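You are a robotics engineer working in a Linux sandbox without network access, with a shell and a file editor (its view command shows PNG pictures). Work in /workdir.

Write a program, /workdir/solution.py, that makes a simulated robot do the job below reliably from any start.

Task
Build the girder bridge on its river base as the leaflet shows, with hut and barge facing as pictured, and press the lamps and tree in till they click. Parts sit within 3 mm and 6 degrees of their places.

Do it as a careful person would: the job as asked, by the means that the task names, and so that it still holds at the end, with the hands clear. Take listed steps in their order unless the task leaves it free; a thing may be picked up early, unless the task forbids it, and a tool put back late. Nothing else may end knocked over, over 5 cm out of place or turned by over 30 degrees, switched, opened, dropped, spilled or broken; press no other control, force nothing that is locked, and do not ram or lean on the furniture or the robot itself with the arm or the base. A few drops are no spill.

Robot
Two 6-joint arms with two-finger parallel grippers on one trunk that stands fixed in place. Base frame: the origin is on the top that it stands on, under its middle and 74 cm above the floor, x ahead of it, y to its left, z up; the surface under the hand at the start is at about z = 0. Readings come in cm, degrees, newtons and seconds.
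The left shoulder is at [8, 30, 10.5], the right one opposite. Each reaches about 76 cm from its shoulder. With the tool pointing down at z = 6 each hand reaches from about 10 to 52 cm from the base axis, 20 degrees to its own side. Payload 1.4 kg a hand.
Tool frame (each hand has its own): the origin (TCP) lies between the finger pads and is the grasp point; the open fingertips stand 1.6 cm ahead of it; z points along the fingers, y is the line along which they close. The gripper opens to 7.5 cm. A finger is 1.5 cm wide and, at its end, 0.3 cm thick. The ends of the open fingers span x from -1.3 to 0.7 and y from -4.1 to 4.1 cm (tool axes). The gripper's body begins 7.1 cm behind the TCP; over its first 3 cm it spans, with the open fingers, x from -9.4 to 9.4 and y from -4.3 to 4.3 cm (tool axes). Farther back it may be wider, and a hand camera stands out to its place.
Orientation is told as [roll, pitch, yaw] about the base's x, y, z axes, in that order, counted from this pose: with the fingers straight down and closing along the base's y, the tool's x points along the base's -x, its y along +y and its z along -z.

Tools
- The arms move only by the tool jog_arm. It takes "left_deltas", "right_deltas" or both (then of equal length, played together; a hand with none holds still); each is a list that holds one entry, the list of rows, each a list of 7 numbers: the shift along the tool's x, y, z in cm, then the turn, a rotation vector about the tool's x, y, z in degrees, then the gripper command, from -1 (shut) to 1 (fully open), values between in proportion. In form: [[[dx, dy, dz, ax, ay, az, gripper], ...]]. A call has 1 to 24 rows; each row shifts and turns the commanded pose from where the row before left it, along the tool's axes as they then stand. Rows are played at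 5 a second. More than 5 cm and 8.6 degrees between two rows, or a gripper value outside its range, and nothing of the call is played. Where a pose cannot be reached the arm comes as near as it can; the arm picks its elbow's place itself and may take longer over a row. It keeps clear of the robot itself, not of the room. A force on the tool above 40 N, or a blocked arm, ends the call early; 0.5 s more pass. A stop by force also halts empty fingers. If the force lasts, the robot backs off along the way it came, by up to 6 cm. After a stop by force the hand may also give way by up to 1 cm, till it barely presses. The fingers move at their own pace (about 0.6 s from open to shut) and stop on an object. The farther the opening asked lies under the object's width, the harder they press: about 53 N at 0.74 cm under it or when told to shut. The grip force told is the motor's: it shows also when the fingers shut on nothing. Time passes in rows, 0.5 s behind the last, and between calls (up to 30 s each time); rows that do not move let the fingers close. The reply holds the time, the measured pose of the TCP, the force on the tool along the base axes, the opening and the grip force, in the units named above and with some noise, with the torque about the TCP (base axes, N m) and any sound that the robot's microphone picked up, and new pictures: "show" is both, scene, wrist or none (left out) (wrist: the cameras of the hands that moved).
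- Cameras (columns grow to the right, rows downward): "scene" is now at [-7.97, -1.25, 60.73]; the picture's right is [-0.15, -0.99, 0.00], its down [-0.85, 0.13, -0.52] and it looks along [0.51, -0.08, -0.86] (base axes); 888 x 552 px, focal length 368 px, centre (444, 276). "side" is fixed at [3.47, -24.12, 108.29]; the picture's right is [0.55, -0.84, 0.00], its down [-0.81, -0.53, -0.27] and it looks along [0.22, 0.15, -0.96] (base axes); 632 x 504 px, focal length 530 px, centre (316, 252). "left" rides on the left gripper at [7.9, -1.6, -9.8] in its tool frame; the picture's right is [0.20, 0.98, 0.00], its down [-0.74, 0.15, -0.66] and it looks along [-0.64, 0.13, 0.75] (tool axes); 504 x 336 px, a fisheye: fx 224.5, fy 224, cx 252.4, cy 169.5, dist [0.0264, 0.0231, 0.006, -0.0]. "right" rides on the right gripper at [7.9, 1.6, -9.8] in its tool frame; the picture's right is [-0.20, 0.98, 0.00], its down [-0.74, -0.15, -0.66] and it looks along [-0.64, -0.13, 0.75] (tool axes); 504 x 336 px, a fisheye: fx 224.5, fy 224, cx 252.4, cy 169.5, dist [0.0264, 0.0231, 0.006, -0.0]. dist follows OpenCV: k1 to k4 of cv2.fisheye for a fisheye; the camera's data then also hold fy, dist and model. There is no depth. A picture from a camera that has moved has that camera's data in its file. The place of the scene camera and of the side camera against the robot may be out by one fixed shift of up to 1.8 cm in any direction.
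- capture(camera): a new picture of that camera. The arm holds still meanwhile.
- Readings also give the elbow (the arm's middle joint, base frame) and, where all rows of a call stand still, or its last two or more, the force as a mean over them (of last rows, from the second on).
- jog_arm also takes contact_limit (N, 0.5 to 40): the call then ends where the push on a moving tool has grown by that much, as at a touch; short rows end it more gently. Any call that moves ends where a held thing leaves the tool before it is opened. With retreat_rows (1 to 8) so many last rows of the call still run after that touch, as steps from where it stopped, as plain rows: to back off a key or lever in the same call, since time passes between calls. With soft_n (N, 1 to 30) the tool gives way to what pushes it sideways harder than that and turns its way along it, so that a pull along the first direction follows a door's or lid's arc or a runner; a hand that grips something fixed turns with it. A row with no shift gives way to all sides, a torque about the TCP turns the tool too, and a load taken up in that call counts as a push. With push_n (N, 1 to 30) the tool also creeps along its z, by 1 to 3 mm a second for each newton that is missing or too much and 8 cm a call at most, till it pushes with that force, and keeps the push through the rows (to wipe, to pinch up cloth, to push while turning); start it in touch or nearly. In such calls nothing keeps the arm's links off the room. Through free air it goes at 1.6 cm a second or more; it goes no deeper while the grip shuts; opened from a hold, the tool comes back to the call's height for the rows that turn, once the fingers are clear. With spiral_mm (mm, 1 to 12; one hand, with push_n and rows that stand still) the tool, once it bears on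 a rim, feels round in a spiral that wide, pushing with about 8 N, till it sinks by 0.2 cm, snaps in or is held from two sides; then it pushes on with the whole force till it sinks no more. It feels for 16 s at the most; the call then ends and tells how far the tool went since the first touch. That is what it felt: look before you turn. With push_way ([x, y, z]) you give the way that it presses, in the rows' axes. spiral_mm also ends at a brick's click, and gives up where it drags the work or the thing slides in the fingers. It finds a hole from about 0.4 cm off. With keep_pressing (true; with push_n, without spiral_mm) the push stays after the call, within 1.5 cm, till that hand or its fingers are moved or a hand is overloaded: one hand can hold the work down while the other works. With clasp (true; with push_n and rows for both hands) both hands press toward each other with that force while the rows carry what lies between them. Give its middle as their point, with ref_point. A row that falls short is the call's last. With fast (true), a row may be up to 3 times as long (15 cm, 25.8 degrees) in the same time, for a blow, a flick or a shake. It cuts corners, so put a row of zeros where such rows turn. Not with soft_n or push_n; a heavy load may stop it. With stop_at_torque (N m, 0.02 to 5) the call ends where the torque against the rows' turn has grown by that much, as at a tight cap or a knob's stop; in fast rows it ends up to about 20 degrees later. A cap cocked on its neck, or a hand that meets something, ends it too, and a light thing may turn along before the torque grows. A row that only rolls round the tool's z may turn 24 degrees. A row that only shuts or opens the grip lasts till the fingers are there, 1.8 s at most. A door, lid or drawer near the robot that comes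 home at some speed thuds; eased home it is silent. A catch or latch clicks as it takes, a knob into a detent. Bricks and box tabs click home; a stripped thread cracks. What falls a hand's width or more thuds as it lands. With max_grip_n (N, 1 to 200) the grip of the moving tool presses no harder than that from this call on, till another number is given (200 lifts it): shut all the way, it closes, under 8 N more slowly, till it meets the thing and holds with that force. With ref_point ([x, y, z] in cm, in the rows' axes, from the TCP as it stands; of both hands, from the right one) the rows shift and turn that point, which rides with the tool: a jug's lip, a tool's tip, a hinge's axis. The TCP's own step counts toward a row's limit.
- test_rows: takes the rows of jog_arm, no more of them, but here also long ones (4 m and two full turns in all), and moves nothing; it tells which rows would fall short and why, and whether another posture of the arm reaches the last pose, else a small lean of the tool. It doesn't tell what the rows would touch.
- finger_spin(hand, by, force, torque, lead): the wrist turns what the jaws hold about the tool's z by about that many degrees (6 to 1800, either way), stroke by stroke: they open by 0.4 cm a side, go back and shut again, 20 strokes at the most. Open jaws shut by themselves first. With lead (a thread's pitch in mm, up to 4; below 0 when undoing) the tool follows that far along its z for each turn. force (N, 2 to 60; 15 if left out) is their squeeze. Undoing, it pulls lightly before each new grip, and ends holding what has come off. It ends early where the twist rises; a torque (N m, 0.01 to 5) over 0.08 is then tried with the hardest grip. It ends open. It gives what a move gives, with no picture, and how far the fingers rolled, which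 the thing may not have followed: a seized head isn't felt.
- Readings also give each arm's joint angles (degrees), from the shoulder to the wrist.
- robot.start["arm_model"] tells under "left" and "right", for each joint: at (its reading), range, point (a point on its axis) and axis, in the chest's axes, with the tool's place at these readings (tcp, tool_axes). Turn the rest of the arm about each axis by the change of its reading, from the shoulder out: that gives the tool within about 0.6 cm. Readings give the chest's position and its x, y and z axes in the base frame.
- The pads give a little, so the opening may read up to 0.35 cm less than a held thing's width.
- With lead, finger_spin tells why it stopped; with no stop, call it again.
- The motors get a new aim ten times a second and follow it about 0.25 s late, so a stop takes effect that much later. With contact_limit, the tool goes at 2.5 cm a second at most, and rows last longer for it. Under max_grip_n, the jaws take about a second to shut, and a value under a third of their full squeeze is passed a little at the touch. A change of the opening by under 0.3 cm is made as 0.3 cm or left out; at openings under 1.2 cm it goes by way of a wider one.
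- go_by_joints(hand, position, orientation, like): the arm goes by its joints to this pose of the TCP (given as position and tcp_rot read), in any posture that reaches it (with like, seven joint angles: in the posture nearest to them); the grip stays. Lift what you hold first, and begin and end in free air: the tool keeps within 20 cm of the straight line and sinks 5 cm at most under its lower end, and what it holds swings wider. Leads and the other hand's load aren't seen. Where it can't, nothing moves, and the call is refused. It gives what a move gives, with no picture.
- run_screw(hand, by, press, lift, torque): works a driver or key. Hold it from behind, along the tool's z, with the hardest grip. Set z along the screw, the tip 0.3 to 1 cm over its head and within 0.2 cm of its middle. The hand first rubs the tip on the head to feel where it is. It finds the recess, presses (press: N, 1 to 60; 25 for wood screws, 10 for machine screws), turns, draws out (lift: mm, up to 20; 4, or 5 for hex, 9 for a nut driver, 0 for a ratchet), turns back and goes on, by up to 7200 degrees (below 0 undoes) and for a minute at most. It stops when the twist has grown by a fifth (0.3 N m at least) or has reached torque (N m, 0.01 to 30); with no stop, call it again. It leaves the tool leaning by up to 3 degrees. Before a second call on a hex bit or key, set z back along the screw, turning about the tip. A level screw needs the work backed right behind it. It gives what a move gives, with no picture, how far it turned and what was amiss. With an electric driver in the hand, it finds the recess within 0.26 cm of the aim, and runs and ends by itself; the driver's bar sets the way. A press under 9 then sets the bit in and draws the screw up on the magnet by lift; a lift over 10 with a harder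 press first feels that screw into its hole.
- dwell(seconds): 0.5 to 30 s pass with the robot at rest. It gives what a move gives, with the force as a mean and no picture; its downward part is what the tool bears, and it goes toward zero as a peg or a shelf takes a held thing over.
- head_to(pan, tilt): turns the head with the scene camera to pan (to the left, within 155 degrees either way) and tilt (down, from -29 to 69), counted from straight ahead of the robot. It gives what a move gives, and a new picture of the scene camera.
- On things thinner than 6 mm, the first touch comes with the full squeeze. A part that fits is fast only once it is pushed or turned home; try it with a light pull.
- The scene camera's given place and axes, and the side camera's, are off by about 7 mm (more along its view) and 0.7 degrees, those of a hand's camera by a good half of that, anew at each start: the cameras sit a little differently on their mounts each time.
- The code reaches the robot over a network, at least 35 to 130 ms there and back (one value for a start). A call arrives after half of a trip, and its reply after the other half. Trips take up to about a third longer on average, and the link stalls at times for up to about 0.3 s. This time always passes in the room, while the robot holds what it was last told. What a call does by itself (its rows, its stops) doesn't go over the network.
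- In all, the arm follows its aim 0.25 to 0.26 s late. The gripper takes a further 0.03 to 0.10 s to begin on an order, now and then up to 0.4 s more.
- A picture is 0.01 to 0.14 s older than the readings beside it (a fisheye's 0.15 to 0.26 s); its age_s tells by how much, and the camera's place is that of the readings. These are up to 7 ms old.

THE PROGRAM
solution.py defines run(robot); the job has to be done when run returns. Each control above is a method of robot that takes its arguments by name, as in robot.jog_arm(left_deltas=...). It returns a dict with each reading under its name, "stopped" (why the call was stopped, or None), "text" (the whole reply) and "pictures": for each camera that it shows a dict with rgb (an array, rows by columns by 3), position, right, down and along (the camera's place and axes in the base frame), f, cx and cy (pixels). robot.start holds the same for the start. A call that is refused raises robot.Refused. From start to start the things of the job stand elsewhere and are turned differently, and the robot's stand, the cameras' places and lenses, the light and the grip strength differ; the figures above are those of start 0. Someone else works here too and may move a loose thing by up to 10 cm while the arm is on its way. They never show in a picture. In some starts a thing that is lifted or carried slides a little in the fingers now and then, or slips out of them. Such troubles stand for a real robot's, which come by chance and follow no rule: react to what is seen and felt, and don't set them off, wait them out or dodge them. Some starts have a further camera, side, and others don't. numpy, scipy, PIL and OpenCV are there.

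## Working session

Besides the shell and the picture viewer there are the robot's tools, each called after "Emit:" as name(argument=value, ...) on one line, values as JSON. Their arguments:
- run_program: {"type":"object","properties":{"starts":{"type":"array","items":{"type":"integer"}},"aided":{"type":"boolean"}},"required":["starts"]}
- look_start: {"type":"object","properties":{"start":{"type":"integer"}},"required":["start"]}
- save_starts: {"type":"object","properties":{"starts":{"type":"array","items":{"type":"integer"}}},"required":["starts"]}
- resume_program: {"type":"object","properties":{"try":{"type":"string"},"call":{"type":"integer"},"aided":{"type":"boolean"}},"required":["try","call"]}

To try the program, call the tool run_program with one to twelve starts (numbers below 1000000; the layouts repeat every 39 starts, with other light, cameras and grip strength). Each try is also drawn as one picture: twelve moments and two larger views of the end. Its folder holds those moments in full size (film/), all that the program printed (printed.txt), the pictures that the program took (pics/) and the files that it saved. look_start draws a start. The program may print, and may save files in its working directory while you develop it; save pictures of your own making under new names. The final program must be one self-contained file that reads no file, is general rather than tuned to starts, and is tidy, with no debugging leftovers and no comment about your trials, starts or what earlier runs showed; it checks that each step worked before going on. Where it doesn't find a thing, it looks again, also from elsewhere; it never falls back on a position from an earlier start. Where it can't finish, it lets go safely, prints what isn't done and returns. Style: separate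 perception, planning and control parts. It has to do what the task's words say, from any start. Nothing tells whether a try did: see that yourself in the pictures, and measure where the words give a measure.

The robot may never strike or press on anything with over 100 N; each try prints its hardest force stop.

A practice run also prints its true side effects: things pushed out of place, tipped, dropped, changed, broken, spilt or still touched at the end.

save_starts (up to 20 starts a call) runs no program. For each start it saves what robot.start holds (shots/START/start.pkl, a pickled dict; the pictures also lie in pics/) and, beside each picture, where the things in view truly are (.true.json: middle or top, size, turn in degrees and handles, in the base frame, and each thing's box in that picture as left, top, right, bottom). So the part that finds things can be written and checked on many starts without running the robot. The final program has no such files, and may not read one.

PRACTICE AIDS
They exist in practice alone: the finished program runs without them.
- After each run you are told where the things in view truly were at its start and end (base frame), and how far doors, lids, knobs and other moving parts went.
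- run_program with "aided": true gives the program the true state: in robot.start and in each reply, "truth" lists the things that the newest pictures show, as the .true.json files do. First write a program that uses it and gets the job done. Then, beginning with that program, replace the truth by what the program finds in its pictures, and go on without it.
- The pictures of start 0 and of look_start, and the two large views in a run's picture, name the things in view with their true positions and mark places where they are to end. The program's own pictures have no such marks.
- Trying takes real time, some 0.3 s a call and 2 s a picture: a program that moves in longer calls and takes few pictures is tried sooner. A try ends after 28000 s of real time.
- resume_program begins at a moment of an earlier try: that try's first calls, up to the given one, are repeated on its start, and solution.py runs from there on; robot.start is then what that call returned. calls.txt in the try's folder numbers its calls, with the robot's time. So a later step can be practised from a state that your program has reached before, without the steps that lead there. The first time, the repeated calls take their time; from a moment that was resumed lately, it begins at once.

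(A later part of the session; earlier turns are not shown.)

```bash
cd /workdir; sed -n 1,300p src/g_plan.py
```

```text
# ======================================================================================================
# Planning
# ======================================================================================================

JOINT_REACH = np.array([45, 45, 35, 22, 17, 11])
TRANSIT_ROOM = 2.0
TUCKED = np.array([(-15, 70, 80, 0), (-45, 125, 80, 0)]) * DEG


def finger_skin(side):
    points = []
    for z in (1.55, 1.2, 0.8, 0.4, -0.1, -0.6, -1.2, -1.8, -2.5, -3.2, -4, -4.7, -6):
        rear, *faces = (np.interp(-z, -FINGER_SECTIONS[:, 0], column) for column in FINGER_SECTIONS.T[1:])
        points += [(x, side * y, z) for x in np.linspace(rear, FINGER_FRONT, int(4.6 - 0.9 * z)) for y in faces]
    return np.array(points)


class Probe:
    """Points on moving bodies, in small clusters. Each group is a frame's number, the room it wants, and points."""

    SIZE = 24

    def __init__(self, groups):
        clusters = [(number, room, cluster) for number, room, points in groups for cluster in self._split(points)]
        self.frames, self.room, points = (np.array(column) for column in zip(*clusters))
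        self.centres = (points.min(axis=1) + points.max(axis=1)) / 2
        self.radii = np.linalg.norm(points - self.centres[:, None], axis=2).max(axis=1) + self.room
        self.points = np.swapaxes(points, 1, 2).astype(np.float32)

    def _split(self, points):
        if len(points) <= self.SIZE:
            return [np.resize(points, (self.SIZE, 3))]
        ordered = points[np.argsort(points[:, np.ptp(points, axis=0).argmax()])]
        return [cluster for half in np.array_split(ordered, 2) for cluster in self._split(half)]


@functools.cache
def arm_probe(load=None, links=True):
    """The probe for the frames of Arm.frames, with a part of the given kind in the hand."""
    groups = [(5, 0.2, skin(LINKS[5], 1.5)), (6, 0.3, skin(CAMERA, 1.3)), (7, 0, finger_skin(1)),
              (8, 0, finger_skin(-1))]
    if links:
        groups += [(number, 0.4, skin(LINKS[number], 3.2)) for number in (2, 3, 4)]
        groups.append((1, 0.4, np.array([point for point in skin(LINKS[1], 3.2) if point[2] > 8])))
    return Probe(groups + ([(9, 1.2, skin(load.shape, 1.0))] if load else []))


@functools.cache
def hand_corners(load=None):
    tips = lattice([0], [0], [1.5])
    return Probe([(5, 0, skin(LINKS[5], 20)), (6, 0, skin(CAMERA, 20)), (7, 0, tips), (8, 0, tips)]
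                 + ([(9, 0.5, skin(load.shape, 4))] if load else []))


class Space:
    """Obstacles as boxes, from (shape, pose, padding) triples."""

    def __init__(self, obstacles):
        poses = np.array([pose for shape, pose, _ in obstacles for _ in shape.boxes])
        boxes = np.vstack([shape.boxes for shape, _, _ in obstacles])
        self.padding = np.array([padding for shape, _, padding in obstacles for _ in shape.boxes])
        self.halves = (np.ptp(boxes, axis=1) / 2).astype(np.float32)
        poses[:, :3, 3] = apply(poses, boxes.mean(axis=1, keepdims=True))[:, 0]
        self.inverses, self.centres = inverse(poses)[:, :3].astype(np.float32), poses[:, :3, 3].astype(np.float32)
        extents = np.einsum("nij,nj->ni", np.abs(poses[:, :3, :3]), self.halves) + self.padding[:, None]
        self.extents = extents.astype(np.float32)

    def room_at(self, points, enough):
        return self.clearance(Probe([(0, 0, [np.zeros(3)])]), np.array([[shift(*point)] for point in points]), enough)

    def clearance(self, probe, frames, enough):
        """For each set of frames the room around the probe, told exactly only up to enough."""
        frames = frames.astype(np.float32)
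        centres = apply(frames[:, probe.frames], probe.centres[:, None])[:, :, 0].astype(np.float32)
        reach = (probe.radii + enough).astype(np.float32)
        middle, span = (centres.max(axis=0) + centres.min(axis=0)) / 2, np.ptp(centres, axis=0) / 2
        apart = np.abs(middle[:, None] - self.centres) - span[:, None] - self.extents
        cluster, box = np.nonzero(apart.max(axis=2) < reach[:, None])
        apart = np.abs(centres[:, cluster] - self.centres[box]) - self.extents[box]
        case, pair = np.nonzero(functools.reduce(np.maximum, np.moveaxis(apart, 2, 0)) < reach[cluster])
        cluster, box = cluster[pair], box[pair]
        relative = self.inverses[box] @ frames[case, probe.frames[cluster]]
        beyond = np.abs(relative[:, :, :3] @ probe.points[cluster] + relative[:, :, 3:]) - self.halves[box, :, None]
        outside = np.sqrt(np.sum(np.maximum(beyond, 0) ** 2, axis=1).min(axis=1))
        distance = outside + np.minimum(beyond.max(axis=1).min(axis=1), 0) - self.padding[box] - probe.room[cluster]
        room = np.full(len(frames), float(enough))
        np.minimum.at(room, case, distance)
        return room


OWN_LINKS = [Space([(shape, np.eye(4), 0.0)]) for shape in LINKS[:3]]
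BARRED_ZONES = [Space([(shape, np.eye(4), 0.0)]) for shape in BARRED]


def arm_room(space, frames, load=None, enough=TRANSIT_ROOM):
    """The room between an arm and the obstacles, or between its hand and its own links or the zones barred to it."""
    room = space.clearance(arm_probe(load), frames, enough)
    for number, link in enumerate(OWN_LINKS):
        room = np.minimum(room, link.clearance(hand_corners(load), inverse(frames[:, [number]]) @ frames, enough))
    for number, zone in enumerate(BARRED_ZONES, 10):
        room = np.minimum(room, zone.clearance(arm_probe(None, False), inverse(frames[:, [number]]) @ frames, enough))
    return room


def joint_distance(first, second):
    """Roughly how far the hand travels between two sets of joint angles."""
    return np.linalg.norm((first - second) * JOINT_REACH, axis=-1)


def cheapest_route(costs, goals):
    """The route from node 0 to the nearest goal (None if there is none), and each node's cost to that goal."""
    remaining, following, _ = dijkstra(costs, False, goals, return_predecessors=True, min_only=True)
    route = [0]
    while following[route[-1]] >= 0:
        route.append(following[route[-1]])
    return (route if np.isfinite(remaining[0]) else None), remaining


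class Way:
    """Seeks a free way for an arm to some joint angles, by growing routes from both ends until two meet.

    The room wanted around the arm grows with the distance from the ends; the longer it takes, the less is asked for.
    """

    ATTEMPTS = 500

    def __init__(self, world, arm, goal):
        self.arm, self.ends, self.space = arm, np.array([arm.joints, goal]), Space(world.obstacles([arm, arm.load]))
        self.end_room, self.strictness = self._room(self.ends), 1.0

    def find(self):
        """The joint angles to pass, or None."""
        trees, route = [[[end]] for end in self.ends], [self.ends[0]]
        for attempt in range(self.ATTEMPTS):
            side, self.strictness = attempt % 2, max(1 - attempt / 250, 0.45)
            if attempt:
                route = self._grow(trees[side], self._aim(trees[side], attempt))
            other = route and self._grow(trees[1 - side], route[-1])
            if other and np.allclose(other[-1], route[-1]):
                return self._shorten((route + other[-2::-1])[::1 - 2 * side])
        return None

    def _room(self, joints):
        return arm_room(self.space, self.arm.frames(joints, self.arm.gap), self.arm.load and self.arm.load.kind)

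    def _free_share(self, start, end):
        """How much of a straight way can be gone."""
        shares = (1 - np.cos(np.linspace(0, math.pi, int(joint_distance(start, end) / 1.8) + 5))) / 2
        joints = start + shares[1:, None] * (end - start)
        wanted = (np.minimum(self.end_room, 0.7 * self.strictness * self.end_room) - 0.05
                  + 0.1 * self.strictness ** 1.5 * joint_distance(joints[:, None], self.ends))
        free = self._room(joints) > np.minimum(wanted.min(axis=1), 0.99 * self.strictness * TRANSIT_ROOM)
        free &= self.arm.leeway(joints) > min(self.arm.leeway(self.ends).min() - DEG, 0)
        return shares[np.cumprod(free).sum()]

    def _aim(self, tree, attempt):
        """Random joint angles: above the tree's root, drawn in between the two ends, or near any of its tips."""
        arm, boldness = self.arm, min(attempt / 60, 1)
        if attempt % 6 in (1, 2):
            rise = RANDOM.uniform(4, 14) * (UP + RANDOM.normal(0, 0.15 + 0.8 * boldness, 3))
            aim = arm.joints_for(shift(*rise) @ arm.links(tree[0][0])[5])
        elif attempt % 6 in (3, 4):
            aim = self.ends[0] + RANDOM.uniform() * (self.ends[1] - self.ends[0]) + RANDOM.normal(0, boldness / 2, 6)
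            aim[1:5] += RANDOM.uniform(0.2, 1) * (RANDOM.choice(TUCKED) - aim[1:5])
        else:
            aim = np.full(6, np.nan)
        if not np.isfinite(aim).all():
            aim = tree[RANDOM.integers(len(tree))][-1] + RANDOM.normal(0, 5, 6) / JOINT_REACH
        return np.clip(aim, arm.low + 3 * DEG, arm.high - 3 * DEG)

    def _grow(self, tree, aim):
        """Adds to a tree the route that gets nearest to the aim, and gives it; None if it gets nowhere."""
        route = tree[joint_distance(np.array([route[-1] for route in tree]), aim).argmin()]
        share = self._free_share(route[-1], aim)
        if share < 1 and share * joint_distance(route[-1], aim) < 1:
            return None
        tree.append(route + [aim if share == 1 else route[-1] + 0.8 * share * (aim - route[-1])])
        return tree[-1]

    def _shorten(self, route):
        path, here = [], 0
        while here < len(route) - 1:
            here = next(there for there in range(len(route) - 1, here, -1)
                        if there == here + 1 or self._free_share(route[here], route[there]) == 1)
            path.append(route[here])
        return path


def headroom(world, arm, tool):
    """The pose up to 3 cm above a tool pose at which a loaded arm begins or ends its travel."""
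    tools = np.array([shift(z=rise) @ tool for rise in range(4)])
    joints = arm.joints_for(tools)
    room = arm_room(Space(world.obstacles([arm, arm.load])), arm.frames(np.nan_to_num(joints), arm.gap))
    fine = (arm.leeway(joints) > 2 * DEG) & (room > min(room[0], 0.8) - 0.05)
    return tools[np.cumprod(fine[1:]).sum()]


def plan_views(world, arm, target, nearest, without=(), unlike=()):
    """Costs and joint angles, best first, at which the hand's camera sees the target, if possible not from some eyes."""
    angles = RANDOM.uniform((0, 32, -80, 10, -25), (360, 85, 80, 28, 25), (9000, 5)) * DEG
    (azimuth, elevation, roll, above, aside), ranges = angles.T, nearest + 32 * RANDOM.uniform(0, 1, len(angles)) ** 2
    cameras = turn(2, azimuth) @ turn(0, -90 * DEG - elevation) @ turn(2, roll)
    sight = cameras[:, :3, 2].copy()
    cameras[:, :3, 3] = target - sight * ranges[:, None]
    joints = arm.joints_for(cameras @ turn(1, aside) @ turn(0, -above) @ inverse(arm.mount))
    costs = (0.1 * ranges + 0.012 * joint_distance(joints, arm.joints) + 2 * np.abs(elevation - 52 * DEG)
             + np.hypot(above - 15 * DEG, aside))
    for eye in unlike:
        costs += 4 * np.maximum(sight @ unit(target - eye), 0) ** 8
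    chosen = np.flatnonzero(arm.leeway(joints) > 6 * DEG)
    chosen = chosen[np.argsort(costs[chosen])]
    space, bodies = Space(world.obstacles([arm, arm.load], parked=True)), world.bodies([*world.arms, *without])
    for start in range(0, len(chosen), 60):
        batch = chosen[start:start + 60]
        in_view = cast(bodies, target, -sight[batch])[0] * ranges[batch] < 1
        room = arm_room(space, arm.frames(joints[batch], WIDEST), arm.load and arm.load.kind)
        for number in batch[in_view & (room > 1.8)]:
            yield costs[number], joints[number]


def hand_frames(arm, tools, gaps):
    """Like Arm.frames for the hand alone, from tool poses."""
    shut, opened = arm.frames(np.array([arm.joints] * 2), [0, 1])
    return (tools @ inverse(shut[5]))[:, None] @ (shut + np.reshape(gaps, (-1, 1, 1, 1)) * (opened - shut))


@functools.cache
def grasps_of(kind):
    """All ways to hold a kind of part: the tool's poses in its frame, the widths, and a cost for each."""
    poses, widths, costs = [], [], []
    for axis, faces, cost, points in kind.grips:
        for point, sign, angle in itertools.product(points, (1, -1), np.arange(36) * 10 * DEG):
            closing, ahead = sign * np.eye(3)[axis], np.eye(3)[(axis + 1) % 3]
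            pose = frame(np.array([np.cross(closing, ahead), closing, ahead]).T, point)
            pose = pose @ turn(1, angle) @ shift(*-FINGERTIP)
            if not poses or np.abs((kind.symmetries @ pose)[:, None] - poses).max(axis=(2, 3)).min() > 1e-6:
                poses.append(pose)
                widths.append(faces)
                costs.append(cost + 0.25 * math.hypot(*point[:2]))
    poses, widths, costs = np.array(poses), np.array(widths), np.array(costs)
    frames = hand_frames(Arm("left", shift(7.9, 0, -8.6)), poses, widths + 0.1)
    clear = Space([(kind.shape, np.eye(4), 0.0)]).clearance(arm_probe(None, False), frames, 0.1) > 0.01
    return poses[clear], widths[clear], costs[clear]


class Stop:
    """A pose in which a part rests, with the variants in which a hand may meet it there.

    A girder may lean a little in its slot. With skew, the fingers may close askew and so pull the part straight.
    """

    def __init__(self, kind, pose, cost=0.0, spare=1.4, skew=False):
        leans = (0, -3.5, 3.5, -6.5, 6.5) if kind in GIRDERS and pose[2, 2] > 0.9 else (0,)
        skews = list(itertools.product((0, -11, 11), (0, -20, 20))) if skew and not kind.round else [(0, 0)]
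        variants = [(kind.levelled(pose) @ twin, shift(z=0.45) @ turn(0, lean * DEG) @ shift(z=-0.45),
                     shift(*FINGERTIP) @ turn(0, roll * DEG) @ turn(2, spin * DEG) @ shift(*-FINGERTIP),
                     cost + 0.035 * lean ** 2 + 0.3 * abs(roll) + 0.2 * abs(spin), spare + 1.2 * bool(roll or spin))
                    for twin in kind.symmetries for lean in leans for roll, spin in skews]
        self.rests, self.leans, self.skews, self.extra, self.spares = (np.array(column) for column in zip(*variants))
        self.costs = self.examined = None
        self.stances = {}

    def tools(self, variants, grasps):
        return self.rests[variants] @ self.leans[variants] @ grasps @ self.skews[variants]


class Stance:
    """How an arm takes a part that rests in a pose, or leaves it there.

    reach is the tool's pose against the resting part, grasp that against the held part, and away the way that the
    open hand goes back.
    """

    def __init__(self, arm, rest, tool, grasp, width, gap, away, in_air=False):
        self.arm, self.rest, self.tool, self.reach, self.grasp = arm, rest, tool, inverse(rest) @ tool, grasp
        self.width, self.gap, self.away, self.in_air = width, gap, away, in_air


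def posture_costs(arm, tools):
    """How awkward tool poses are for an arm; infinite where it cannot take them."""
    joints = arm.joints_for(tools)
    leeway = arm.leeway(joints) / DEG
    overlook = tools[:, 2, :3] @ unit(arm.mount[:3, 3])
    costs = (0.2 + (np.maximum(14 - leeway, 0) / 9) ** 2 + 1.5 * (1 + tools[:, 2, 2])
             + 5 * np.maximum(0.45 - overlook, 0) + 0.3 * joints[:, 4] ** 2)
    return np.where(leeway > 3, costs, np.inf)


class Transfer:
    """Finds the cheapest chain of stances that brings a part to one of the goal poses.

    The graph has a node for each stop (a pose in which the part rests) and for each hold (an arm with a grasp).
    Stops link the holds that work there, and holds of different arms are linked by hand-overs in the air.
    Links are first priced by the arm's posture alone and examined only when the cheapest route uses them.
    """

    HANDOVER, PASSING_SPARE, BATCH = 7.0, 2.0, 32

    def __init__(self, world, part, goals, stopovers=(), skew=False, handovers=False, shunned=()):
        self.world, self.part, self.goals = world, part, list(range(1, len(goals) + 1))
```

```bash
cd /workdir; sed -n 300,545p src/g_plan.py; cat dev/ed.py dev/xlog.py
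```

```text
        self.world, self.part, self.goals = world, part, list(range(1, len(goals) + 1))
        self.spaces = {arm: Space(world.obstacles([arm, part], parked=True)) for arm in world.arms}
        self.itself = Space([(part.kind.shape, np.eye(4), 0.0)])
        self.grasps, self.widths, self.grasp_costs = grasps_of(part.kind)
        holder = world.holder(part)
        if holder:
            self.grasps = np.concatenate([self.grasps, [inverse(holder.hold)]])
            self.widths, self.grasp_costs = np.append(self.widths, holder.gap + 0.2), np.append(self.grasp_costs, 0)
        self.count, self.twins = len(self.grasps), part.kind.symmetries[::6 if part.kind.round else 1]
        self.stops = [Stop(part.kind, part.pose, skew=skew), *goals, *stopovers]
        for stop in self.stops:
            stop.costs = np.hstack([self._estimate(stop, arm, shunned) for arm in world.arms])
            stop.examined = np.zeros(stop.costs.shape, bool)
        if holder:
            self.stops[0].costs[:], self.stops[0].examined[:] = np.inf, True
            self.stops[0].costs[0, (world.arms.index(holder) + 1) * self.count - 1] = 0.1
        self.passes, self.meetings = self._estimate_passes() if handovers else np.zeros((0, 0, 1)), {}
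        self.cost, self.chain = self._solve()

    def _estimate(self, stop, arm, shunned):
        corners = apply(self.grasps, np.vstack([lattice((-9.5, 0), (-4.3, 4.3), [-7]), arm.mount[:3, 3]]))
        variant, grasp = np.nonzero((corners @ stop.rests[:, 2, :3].T + stop.rests[:, 2, 3]).min(axis=1).T > 0.3)
        tools = stop.tools(variant, self.grasps[grasp])
        costs = np.full((len(stop.rests), self.count), np.inf, np.float32)
        costs[variant, grasp] = posture_costs(arm, tools) + 0.7 * self.grasp_costs[grasp] + stop.extra[variant]
        for tool in (tool for other_arm, tool in shunned if other_arm is arm):
            apart = angle_between(tools, tool) / (35 * DEG) + np.linalg.norm((tools - tool)[:, :3, 3], axis=1) / 4
            costs[variant, grasp] += 4 * np.maximum(1 - apart, 0)
        return costs

    def _estimate_passes(self):
        """A cost for each grasp of the left hand with each grasp of the right hand on each twin of the part."""
        tips, palms = np.moveaxis(apply(self.twins @ self.grasps[:, None], [FINGERTIP, (0, 0, -9)]), 2, 0)
        apart = distance(palms[:, None, :1], palms)
        likely = ((apart > 16) & (distance(tips[:, None, :1], tips) > 1.5)
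                  & (distance(palms[:, None, :1], tips) > 9.2) & (distance(tips[:, None, :1], palms) > 9.2))
        return np.where(likely, self.HANDOVER + 0.1 * np.abs(apart - 20), np.inf)

    def _solve(self):
        first_hold = len(self.stops)
        links = np.array([stop.costs.min(axis=0) for stop in self.stops])
        for _ in range(120):
            passes = self.passes.min(axis=2)
            (stops, holds), (left, right) = np.nonzero(np.isfinite(links)), np.nonzero(np.isfinite(passes))
            ends = np.append(stops, first_hold + left), first_hold + np.append(holds, self.count + right)
            graph = csr_array((np.append(links[stops, holds], passes[left, right]), ends),
                              shape=(first_hold + 2 * self.count,) * 2)
            route, remaining = cheapest_route(graph, self.goals)
            if route is None:
                break
            spent, chain, sound, untried = dijkstra(graph, False, 0), [], True, []
            for a, b in itertools.pairwise(route):
                number, hold = min(a, b), max(a, b) - first_hold
                if number >= first_hold:
                    pair = number - first_hold, hold - self.count
                    link = *pair, self.passes[pair].argmin()
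                    untried += [link] * (link not in self.meetings)
                    chain += self.meetings.get(link, [])[::1 if a < b else -1]
                    continue
                stop = self.stops[number]
                link = stop.costs[:, hold].argmin(), hold
                if not stop.examined[link]:
                    further_costs = np.minimum(spent[number] + remaining, remaining[number] + spent)
                    self._examine_stop(stop, further_costs[first_hold:])
                    links[number], sound = stop.costs.min(axis=0), False
                chain.append(stop.stances.get(link))
            if sound and not untried:
                return remaining[0], chain
            if sound:
                self._examine_pass(*untried[0])
        return np.inf, None

    def _examine_stop(self, stop, further_costs):
        """Examines the most promising stances at a stop: the grip, the lift and the open hand's way back."""
        promise = np.where(stop.examined, np.inf, stop.costs + further_costs)
        best = np.argsort(promise, axis=None)[:min(self.BATCH, np.isfinite(promise).sum())]
        all_variants, all_holds = np.unravel_index(best, promise.shape)
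        stop.examined[all_variants, all_holds] = True
        for side in np.unique(all_holds // self.count):
            arm, chosen = self.world.arms[side], all_holds // self.count == side
            variants, holds = all_variants[chosen], all_holds[chosen]
            grasps, widths = self.grasps[holds % self.count], self.widths[holds % self.count]
            tools, gaps = stop.tools(variants, grasps), np.minimum(widths + stop.spares[variants], WIDEST)
            room = self._room(arm, tools, gaps, np.tile(self.part.kind.lift * UP, (len(holds), 1)), (0, 0.5, 1))
            aways, away_room = self._ways_back(arm, tools, gaps, stop.rests[variants], room > 0.03)
            extra = 2 * (1 - room) ** 2 + 6 * np.maximum(0.4 - away_room, 0)
            stop.costs[variants, holds] += np.where(np.minimum(room, away_room) > 0.03, extra, np.inf)
            for variant, hold, *details in zip(variants, holds, tools, grasps, widths, gaps, aways):
                stop.stances[variant, hold] = Stance(arm, stop.rests[variant], *details)

    def _ways_back(self, arm, tools, gaps, rests, wanted):
        """The best straight way off the part for each tool pose, backward, upward or between, and its room."""
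        aways, room = np.zeros((len(tools), 3)), np.full(len(tools), -1.0)
        beyond = apply(rests, self.part.kind.shape.points) - apply(tools, [FINGERTIP])
        for rise in (0, 0.5, 1):
            cases = np.flatnonzero(wanted & (room < 0.4))
            if len(cases):
                ways = unit(rise * UP - (1 - rise) * tools[cases, :3, 2])
                ways *= np.clip(np.einsum("npi,ni->np", beyond[cases], ways).max(axis=1) + 1.8, 2.5, 8)[:, None]
                found = self._room(arm, tools[cases], gaps[cases], ways, (0, 0.3, 0.65, 1), rests[cases])
                better = found > room[cases]
                aways[cases[better]], room[cases[better]] = ways[better], found[better]
        return aways, room

    def _room(self, arm, tools, gaps, ways, shares, part_poses=None):
        """The least room of an open hand on straight ways, with the part as an obstacle if its poses are given."""
        moved = np.repeat(tools, len(shares), axis=0)
        moved[:, :3, 3] += (ways[:, None] * np.array(shares)[:, None]).reshape(-1, 3)
        joints = arm.joints_for(moved)
        frames = arm.frames(np.nan_to_num(joints), np.repeat(gaps, len(shares)))
        room = np.where(arm.leeway(joints) > 2 * DEG, arm_room(self.spaces[arm], frames, None, 1.0), -1)
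        if part_poses is not None:
            local = np.repeat(inverse(part_poses), len(shares), axis=0)[:, None] @ frames
            room = np.minimum(room, self.itself.clearance(arm_probe(None, False), local, 1.0))
        return room.reshape(len(tools), -1).min(axis=1)

    def _crowding_costs(self, side, grasp, twins, costs):
        """Raises the costs of passes from one hand's grasp by how near the other hand comes on its way in or out."""
        others, turns = np.nonzero(np.isfinite(costs))
        gaps = np.minimum(self.widths + self.PASSING_SPARE, WIDEST)
        frames = hand_frames(self.world.arms[side], self.grasps[[grasp] * 2], [gaps[grasp], self.widths[grasp]])
        hand = Space([(shape, pose, 0.0) for poses in frames for shape, pose in zip(ARM_SHAPES[5:], poses[5:])])
        for back in (0, 2.5, 5) if len(others) else ():
            tools = twins[turns] @ self.grasps[others] @ shift(z=-back)
            frames = hand_frames(self.world.arms[1 - side], tools, gaps[others])
            room = hand.clearance(arm_probe(None, False), frames, 1.5)
            crowding = np.where(room > 0.45, self.HANDOVER + 3 * (1.5 - room), np.inf)
            costs[others, turns] = np.maximum(costs[others, turns], crowding)

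    def _examine_pass(self, left, right, twin):
        """Looks for a pose in the air in which both arms can hold the part, best with their cameras looking down."""
        self._crowding_costs(0, left, self.twins, self.passes[left])
        self._crowding_costs(1, right, inverse(self.twins), self.passes[:, right])
        estimate, self.passes[left, right, twin] = self.passes[left, right, twin], np.inf
        if not np.isfinite(estimate):
            return
        twins, grasps, widths = self.twins[[0, twin]], self.grasps[[left, right]], self.widths[[left, right]]
        tools = twins @ grasps
        left_palm, right_palm = apply(tools, [(0, 0, -9)])[:, 0]
        yaw, roll, spin = RANDOM.uniform((-110, -135, 0), (110, -45, 360), (4000, 3)).T * DEG
        poses = turn(2, yaw) @ turn(0, roll) @ turn(2, spin) @ upright(unit(left_palm - right_palm))
        poses[:, :3, 3] = RANDOM.uniform((16, -16, 12), (42, 16, 36), (len(poses), 3))
        gazes = [(tool @ arm.mount)[:3, 2] for arm, tool in zip(self.world.arms, tools)]
        merit = -0.02 * (poses[:, 0, 3] + poses[:, 2, 3]) - 0.6 * (poses[:, 2, :3] @ sum(gazes))
        poses = self.world.stand @ poses
        leeway = np.min([arm.leeway(arm.joints_for(poses @ tool)) for arm, tool in zip(self.world.arms, tools)], axis=0)
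        merit = np.where(leeway > 8 * DEG, merit + np.minimum(leeway / (22 * DEG), 1), -np.inf)
        for number in np.argsort(-merit)[:min(30, np.isfinite(merit).sum())]:
            holds = zip(self.world.arms, poses[number] @ twins, poses[number] @ tools, grasps, widths)
            stances = [Stance(arm, pose, tool, grasp, width, min(width + self.PASSING_SPARE, WIDEST),
                              -5.5 * tool[:3, 2], True) for arm, pose, tool, grasp, width in holds]
            if self._arms_apart(stances) and all(
                    self._room(s.arm, s.tool[None], [s.gap], s.away[None], (0, 0.3, 0.6, 1), s.rest[None]) > 0.3
                    for s in stances):
                self.passes[left, right, twin] = estimate + max(0, 1 - leeway[number] / (18 * DEG))
                self.meetings[left, right, twin] = stances
                return

    def _arms_apart(self, stances):
        """Whether each arm keeps well away from the room and from the links behind the other's hand."""
        frames = [s.arm.frames(s.arm.joints_for(s.tool)[None], s.gap) for s in stances]
        links = [Space([(shape, pose, 0.0) for shape, pose in zip(LINKS[:5], poses[0])]) for poses in frames]
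        return all(other.clearance(arm_probe(), own, 3) > 2.2
                   and arm_room(self.spaces[stance.arm], own, self.part.kind) > 1.9
                   for stance, own, other in zip(stances, frames, links[::-1]))


def free_places(world, part, count):
    """Places on level ground with room for a part, the best first."""
    radius = part.kind.shape.radius
    places = lattice(np.arange(-44, 8, 2.5), np.arange(-46, 52, 2.5))
    heights = np.array([ground_height(*(places + corner).T) for corner in lattice(*[(-radius, radius)] * 2)])
    places = np.column_stack([places, heights[0]])[(np.ptp(heights, axis=0) == 0) & (heights[0] <= BOARD_TOP)]
    places = places[np.all((places[:, :2] > np.array([TABLE.low[0], CABLES_Y]) + radius)
                           & (places[:, :2] < TABLE.high[:2] - radius - 2), axis=1)]
    room = Space(world.obstacles([*world.arms, part, TABLE, BOARD])).room_at(places + UP, radius + 6)
    reaches = np.array([distance(places[:, :2], (arm.stand @ arm.foot)[:2, 3]) for arm in world.arms])
    merit = room - 0.1 * reaches.max(axis=0) - 0.1 * np.abs(reaches - 40).min(axis=0)
    merit[(room < radius + 1) | (apply(inverse(world.stand), places)[:, 0] < 11)] = -np.inf
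    for _ in range(count):
        if np.isfinite(merit.max()):
            place = places[merit.argmax()]
            merit[distance(places, place) < 9] = -np.inf
            yield place


def stopovers(world, part, spots=8):
    """Stops at which the part can be left for a while: free slots for a girder, else free level ground."""
    if part.kind in GIRDERS:
        return [Stop(part.kind, slot, 4.0, 1.1) for slot in RACK_SLOTS if world.vacant(slot, [part])]
    return [Stop(part.kind, shift(*place) @ yaw @ rest, 2.5) for place in free_places(world, part, spots)
            for yaw in turn(2, RANDOM.uniform(0, 1) + np.arange(8) * 45 * DEG) for rest in part.kind.steady_rests]


def in_the_way(world, seat):
    """The loose parts that lie in or on a seat."""
    space = Space([(seat.kind.shape, shift(z=rise) @ seat.pose, 0.0) for rise in (0, seat.kind.lift)])
    return [part for part in world.loose()
            if space.room_at(apply(part.pose, skin(part.kind.shape, 1.0)), 1).min() < 0.4]


def plan_transfer(world, seat, parts, shunned):
    """The best transfer of one of the parts to the seat; harder means are tried only if the simple ones are poor."""
    best, girder = None, seat.kind in GIRDERS
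    for good_enough, roundabout, handovers in ((6, False, False), (0 if girder else 17, True, False), (0, True, True)):
        for part in parts:
            transfer = Transfer(world, part, [Stop(part.kind, seat.pose, spare=0.9)],
                                stopovers(world, part) if roundabout else (),
                                roundabout and not girder, handovers, shunned)
            if transfer.chain and (best is None or transfer.cost < best.cost):
                best = transfer
        if best and best.cost < good_enough:
            break
    return best


def plan_setting_aside(world, part, shunned, away_from=()):
    """A transfer of a part to any free place that is well away from some points; None if there is none."""
    goals = [stop for stop in stopovers(world, part, 12) if all(distance(stop.rests[0, :3, 3], point) > 19 for point in away_from)]
    transfer = goals and Transfer(world, part, goals, (), part.kind not in GIRDERS, False, shunned)
    return transfer if transfer and transfer.chain else None


def plan_release(world, arm):
    """Two tool poses, one above the other, between which a load may be lowered however it lies in the fingers."""
    space, top = Space(world.obstacles([arm, arm.load], parked=True)), 2 * arm.load.kind.shape.radius + 2
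    for place, yaw in itertools.product(free_places(world, arm.load, 12), (0, 40, -40, 80, -80)):
        tools = np.array([shift(*place + rise * UP) for rise in (top, 2.2)]) @ turn(2, yaw * DEG) @ turn(1, math.pi)
        joints = arm.joints_for(tools)
        if arm.leeway(joints).min() > 4 * DEG and arm_room(space, arm.frames(joints, WIDEST)).min() > 0.5:
            return tools
    return None


def plan_clearing(world, places, keep, shunned):
    """A transfer that takes the loose part nearest to some crowded places well away from them."""
    for part in sorted(world.loose(), key=lambda other: distance(places, other.centre).min()):
        if part not in keep and distance(places, part.centre).min() < 17 and part.kind not in GIRDERS:
            transfer = plan_setting_aside(world, part, shunned, places)
            if transfer:
                return transfer
    return None
def sub(path,a,b,n=1):
    path='/workdir/src/'+[f for f in __import__('os').listdir('/workdir/src') if f.startswith(path)][0] if '/' not in path else path
    s=open(path).read(); assert s.count(a)>=1,(path,a); assert n==0 or s.count(a)==1,('many',path,a); open(path,'w').write(s.replace(a,b))
def between(path,a,b,new):
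    path='/workdir/src/'+[f for f in __import__('os').listdir('/workdir/src') if f.startswith(path)][0] if '/' not in path else path
    s=open(path).read(); i=s.index(a); j=s.index(b,i+1) if b else len(s); open(path,'w').write(s[:i]+new+s[j:])
# ---- development logging
import pickle,time,traceback
np.set_printoptions(precision=2,suppress=True,linewidth=200,legacy='1.25')
LOG=open('log.txt','w');SHOTS=[];PK=open('log.pkl','wb');STATE=dict(n=0,quiet=0,e=None)
def log(*a,**k): print(*a,file=LOG,flush=True,**k)
def tw(M): return untwist(M)/[.1,.1,.1,DEG,DEG,DEG]
def wrap(owner,name):
    def deco(f):
        g=globals();old=g[name] if owner is None else getattr(owner,name)
        new=lambda *a,**k:f(old,*a,**k)
        if owner is None: g[name]=new
        else: setattr(owner,name,new)
    return deco
def flush():
    if STATE['e']: pickle.dump(STATE['e'],PK);PK.flush();STATE['e']=None
def begin(w,pic,arm):
    flush();p=dict(pic);p['rgb']=cv2.imencode('.png',np.asarray(pic['rgb'],np.uint8))[1].tobytes();STATE['e']=e=dict(pic=p,fits=[],hand=arm and arm.hand)
    log('    picture',STATE['n'],e['hand'],'cpu %.0f'%time.process_time());STATE['n']+=1;return e
def snap(w):
    return dict(stand=w.stand,head=w.head,wary=w.wary,parts=[(p.kind.name,p.pose,p.sure,p.slack,p.seat and p.seat.name) for p in w.parts],
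      arms=[dict(told_mount=a.told_mount,joints=a.joints,gap=a.gap,hold=a.hold,errors=a.errors,covariance=a.covariance,load=w.parts.index(a.load) if a.load in w.parts else None) for a in w.arms])
def finish(e,w,v):
    if v: e.update(pose=v.pose,kit=v.kit,doubt=v.doubt,anchored=v.anchored)
    e['world']=snap(w);return v
@wrap(None,'wrist_view')
def _(old,w,arm,pic,*a,**k): e=begin(w,pic,arm);return finish(e,w,old(w,arm,pic,*a,**k))
@wrap(None,'scene_view')
def _(old,w,pic): e=begin(w,pic,None);return finish(e,w,old(w,pic))
@wrap(Fit,'__init__')
def _(old,self,shape,guess,*a,**k):
    old(self,shape,guess,*a,**k)
    if STATE['quiet']: return
    n=next((x.name for x in KINDS if x.shape is shape),'land' if shape is LANDMARKS else 'group')
    log('      fit',n,'q%.2f n%d'%(self.quality,self.support),tw(inverse(guess)@self.pose));STATE['e']['fits'].append((n,self.pose,self.quality))
def quietly(f,*a,**k):
    STATE['quiet']+=1
    try: return f(*a,**k)
    finally: STATE['quiet']-=1
def pd(p): return '%s %s t%.0f'%(p.kind.name,p.centre.round(1),math.acos(np.clip(p.pose[2,2],-1,1))/DEG)
@wrap(None,'discover')
def _(old,w,*a):
    n=len(w.parts);quietly(old,w,*a)
    for p in w.parts[n:]: log('  FOUND',pd(p),'q%.2f'%p.clarity)
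@wrap(None,'appraise')
def _(old,w,p,v):
    k=p.kind.name;r=quietly(old,w,p,v);log('  APPRAISE',len(p.views),k[:3],'->',pd(p),'trust %.2f lead %.2f'%r);return r
@wrap(None,'audit')
def _(old,w,v):
    b={p:p.clarity for p in w.loose()};quietly(old,w,v)
    for p in b:
        if not p.sure: log('  AUDIT',pd(p),'%.2f -> %.2f'%(b[p],p.clarity))
@wrap(Rig,'play')
def _(old,self,arm,joints=(),still=0,**o):
    try: r=old(self,arm,joints,still,**o);return r
    finally:
        extra=[l for l in self.reply['text'].split('\n') if l and not l.startswith(('time_s','left_','right_','chest','head','stops so far')) and 'joints allow' not in l]
        log('   %.1f'%self.reply['time_s'],arm.hand[0],len(joints),*[k for k in o],'miss',(arm.tool-arm.links(joints[-1])[5])[:3,3]*10 if len(joints) else '','F',self.force(arm).round(),'gap',arm.gap,*(['NOTE']+extra if extra else []))
@wrap(Setback,'__init__')
def _(old,self,*a): old(self,*a);log('  SETBACK',*a);STATE['sb']=STATE.get('sb',0)+1
@wrap(Builder,'next_seat')
def _(old,self):
    if STATE.get('sb',0)>30 or self.rig.reply['time_s']>2400: log('  SETBACK cap');return None
    return old(self)
def dump(w):
    flush();pickle.dump(snap(w),open('end.pkl','wb'));log('cpu',time.process_time())
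@wrap(None,'misfit')
def _(old,k,P,T): r=old(k,P,T);log('  misfit',np.array(r)*10,(P-T)[:3,3]*10,tw(inverse(T)@k.nearest_twin(P,T))[3:]);return r
@wrap(None,'is_seated')
def _(old,w,p,s,v): r=old(w,p,s,v);log('  SEATED' if r else '  UNSEATED',s.name);return r
@wrap(Builder,'execute')
def _(old,self,T,seat=None):
    if not T: return old(self,T,seat)
    log('PLAN',seat and seat.name,pd(T.part),'%.1f'%T.cost,*['%s%s(t%.0f w%.1f)'%(s.arm.hand[0],'*'*s.in_air,math.degrees(math.acos(-s.tool[2,2]*.999999)),s.width) if s else 'held' for s in T.chain],'t=%.0f'%self.rig.reply['time_s']);return old(self,T,seat)
@wrap(Builder,'__init__')
def _(old,self,r): old(self,r);STATE['b']=self
_print=print
def print(*a,**k):
    if 'file' in k or not ':' in str(a[0]) or str(a[0]).startswith(('Not','Stop')): _print(*a,**k)
@wrap(None,'run')
def _(old,robot):
    try: old(robot)
    except Exception: t=[l for l in traceback.format_exc().split('\n') if l.strip(' ~^')];log(*t,sep='\n');print('EXC',*t[-3:],sep='\n')
    dump(STATE['b'].world)
```

```bash
cd /workdir; sed -n 95,215p src/a_geom.py
```

```text
def unit(vectors):
    vectors = np.asarray(vectors, float)
    return vectors / (np.linalg.norm(vectors, axis=-1, keepdims=True) + 1e-12)


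def distance(first, second):
    return np.linalg.norm(np.subtract(first, second), axis=-1)


def lattice(*axes):
    return np.array(list(itertools.product(*axes)), float)


def upright(direction):
    """The least turn that brings a direction to point straight up."""
    axis = np.cross(direction, (0, 0, 1))
    sine = np.linalg.norm(axis)
    return twist([0, 0, 0, *((axis / sine if sine > 1e-6 else np.eye(3)[0]) * math.atan2(sine, direction[2]))])


def angle_between(first, second):
    """The angle of the turn from one pose to another."""
    trace = np.sum(first[..., :3, :3] * second[..., :3, :3], axis=(-1, -2))
    return np.arccos(np.clip((trace - 1) / 2, -1, 1))


class Solid:
    """A convex piece of a thing, possibly with convex pockets cut into it and another paint on its level faces."""

    def __init__(self, points, paint, level_paint=None, pockets=()):
        self.points, self.pockets = np.asarray(points, float), list(pockets)
        hull = ConvexHull(self.points)
        equations, self.volume = hull.equations, hull.volume
        same = np.abs(equations[:, None] - equations).max(axis=2) < 1e-6
        self.planes = equations[~np.tril(same, -1).any(axis=1)]
        level = np.abs(self.planes[:, 2]) > 0.999
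        self.paints = np.where(level, PAINT[level_paint or paint], PAINT[paint])
        on_plane = (np.abs(self.points @ self.planes[:, :3].T + self.planes[:, 3]) < 1e-6).astype(int)
        self.edges = np.argwhere(np.triu(on_plane @ on_plane.T >= 2, 1))
        shared = on_plane[self.edges[:, 0]] * on_plane[self.edges[:, 1]]
        self.edge_normals = self.planes[np.argsort(-shared, axis=1)[:, :2], :3]


def block(x, y, z, paint, level_paint=None, pockets=()):
    """A box; each extent is a pair of limits or a width about zero."""
    limits = [(-e / 2, e / 2) if np.isscalar(e) else e for e in (x, y, z)]
    return Solid(lattice(*limits), paint, level_paint, pockets)


def plinth(length, width, height, paint, level_paint=None, pockets=()):
    """A box that stands on the origin, its lower edges chamfered."""
    sole = lattice(about(0, length - 0.3), about(0, width - 0.3), [0])
    body = lattice(about(0, length), about(0, width), (0.15, height))
    return Solid(np.vstack([sole, body]), paint, level_paint, pockets)


def about(middle, width):
    return middle - width / 2, middle + width / 2


def lathe(profile, paint, at=(0, 0), pockets=(), sides=12):
    """A round piece from (radius, height) pairs."""
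    angles = np.arange(sides) * 2 * math.pi / sides
    swell = math.pi / sides / math.sin(math.pi / sides)
    return Solid([(at[0] + swell * r * math.cos(a), at[1] + swell * r * math.sin(a), z)
                  for r, z in profile for a in angles], paint, None, pockets)


class Shape:
    """A rigid set of solids. For collisions it is a box for each solid, or for each storey if heights are given."""

    def __init__(self, solids, storeys=None):
        self.solids = solids
        groups = {}
        for number, solid in enumerate(solids):
            key = number if storeys is None else np.searchsorted(storeys, solid.points[:, 2].min() + 0.01)
            groups.setdefault(key, []).extend(solid.points)
        self.boxes = np.array([(np.min(points, axis=0), np.max(points, axis=0)) for points in groups.values()])
        self.pieces = solids + [pocket for solid in solids for pocket in solid.pockets]
        self.points = np.vstack([solid.points for solid in solids])
        self.low, self.high = self.points.min(axis=0), self.points.max(axis=0)
        self.centre = (self.low + self.high) / 2
        self.radius = np.linalg.norm(self.points - self.centre, axis=1).max()
        self.edges = np.vstack([piece.points[piece.edges] for piece in self.pieces])
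        self.edge_normals = np.vstack([piece.edge_normals * (piece in solids) for piece in self.pieces])

    def bodies(self, pose):
        return [(self, pose)]


class Group:
    """Several (shape, pose) pairs that are fitted to a picture as one body."""

    def __init__(self, members):
        self.members = members
        self.edges = np.vstack([apply(pose, shape.edges) for shape, pose in members])
        self.edge_normals = np.vstack([shape.edge_normals @ pose[:3, :3].T for shape, pose in members])

    def bodies(self, pose):
        return [(shape, pose @ place) for shape, place in self.members]


def skin(shape, spacing):
    """Points all over the faces of a shape's boxes."""
    points = []
    for low, high in shape.boxes:
        grid = lattice(*(np.linspace(a, b, int((b - a) / spacing) + 2) for a, b in zip(low, high)))
        points.append(grid[((grid == low) | (grid == high)).any(axis=1)])
    return np.vstack(points)


def pierce(solid, eye, rays):
    """Inverse distances at which rays (3 x n) cross the solid's planes, split into entering and leaving ones."""
    offset = solid.planes[:, :3] @ eye + solid.planes[:, 3] + 1e-9
    nearness = (solid.planes[:, :3] / -offset[:, None]).astype(np.float32) @ rays
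    front = offset > 0
    return front, nearness[front], nearness[~front]
```

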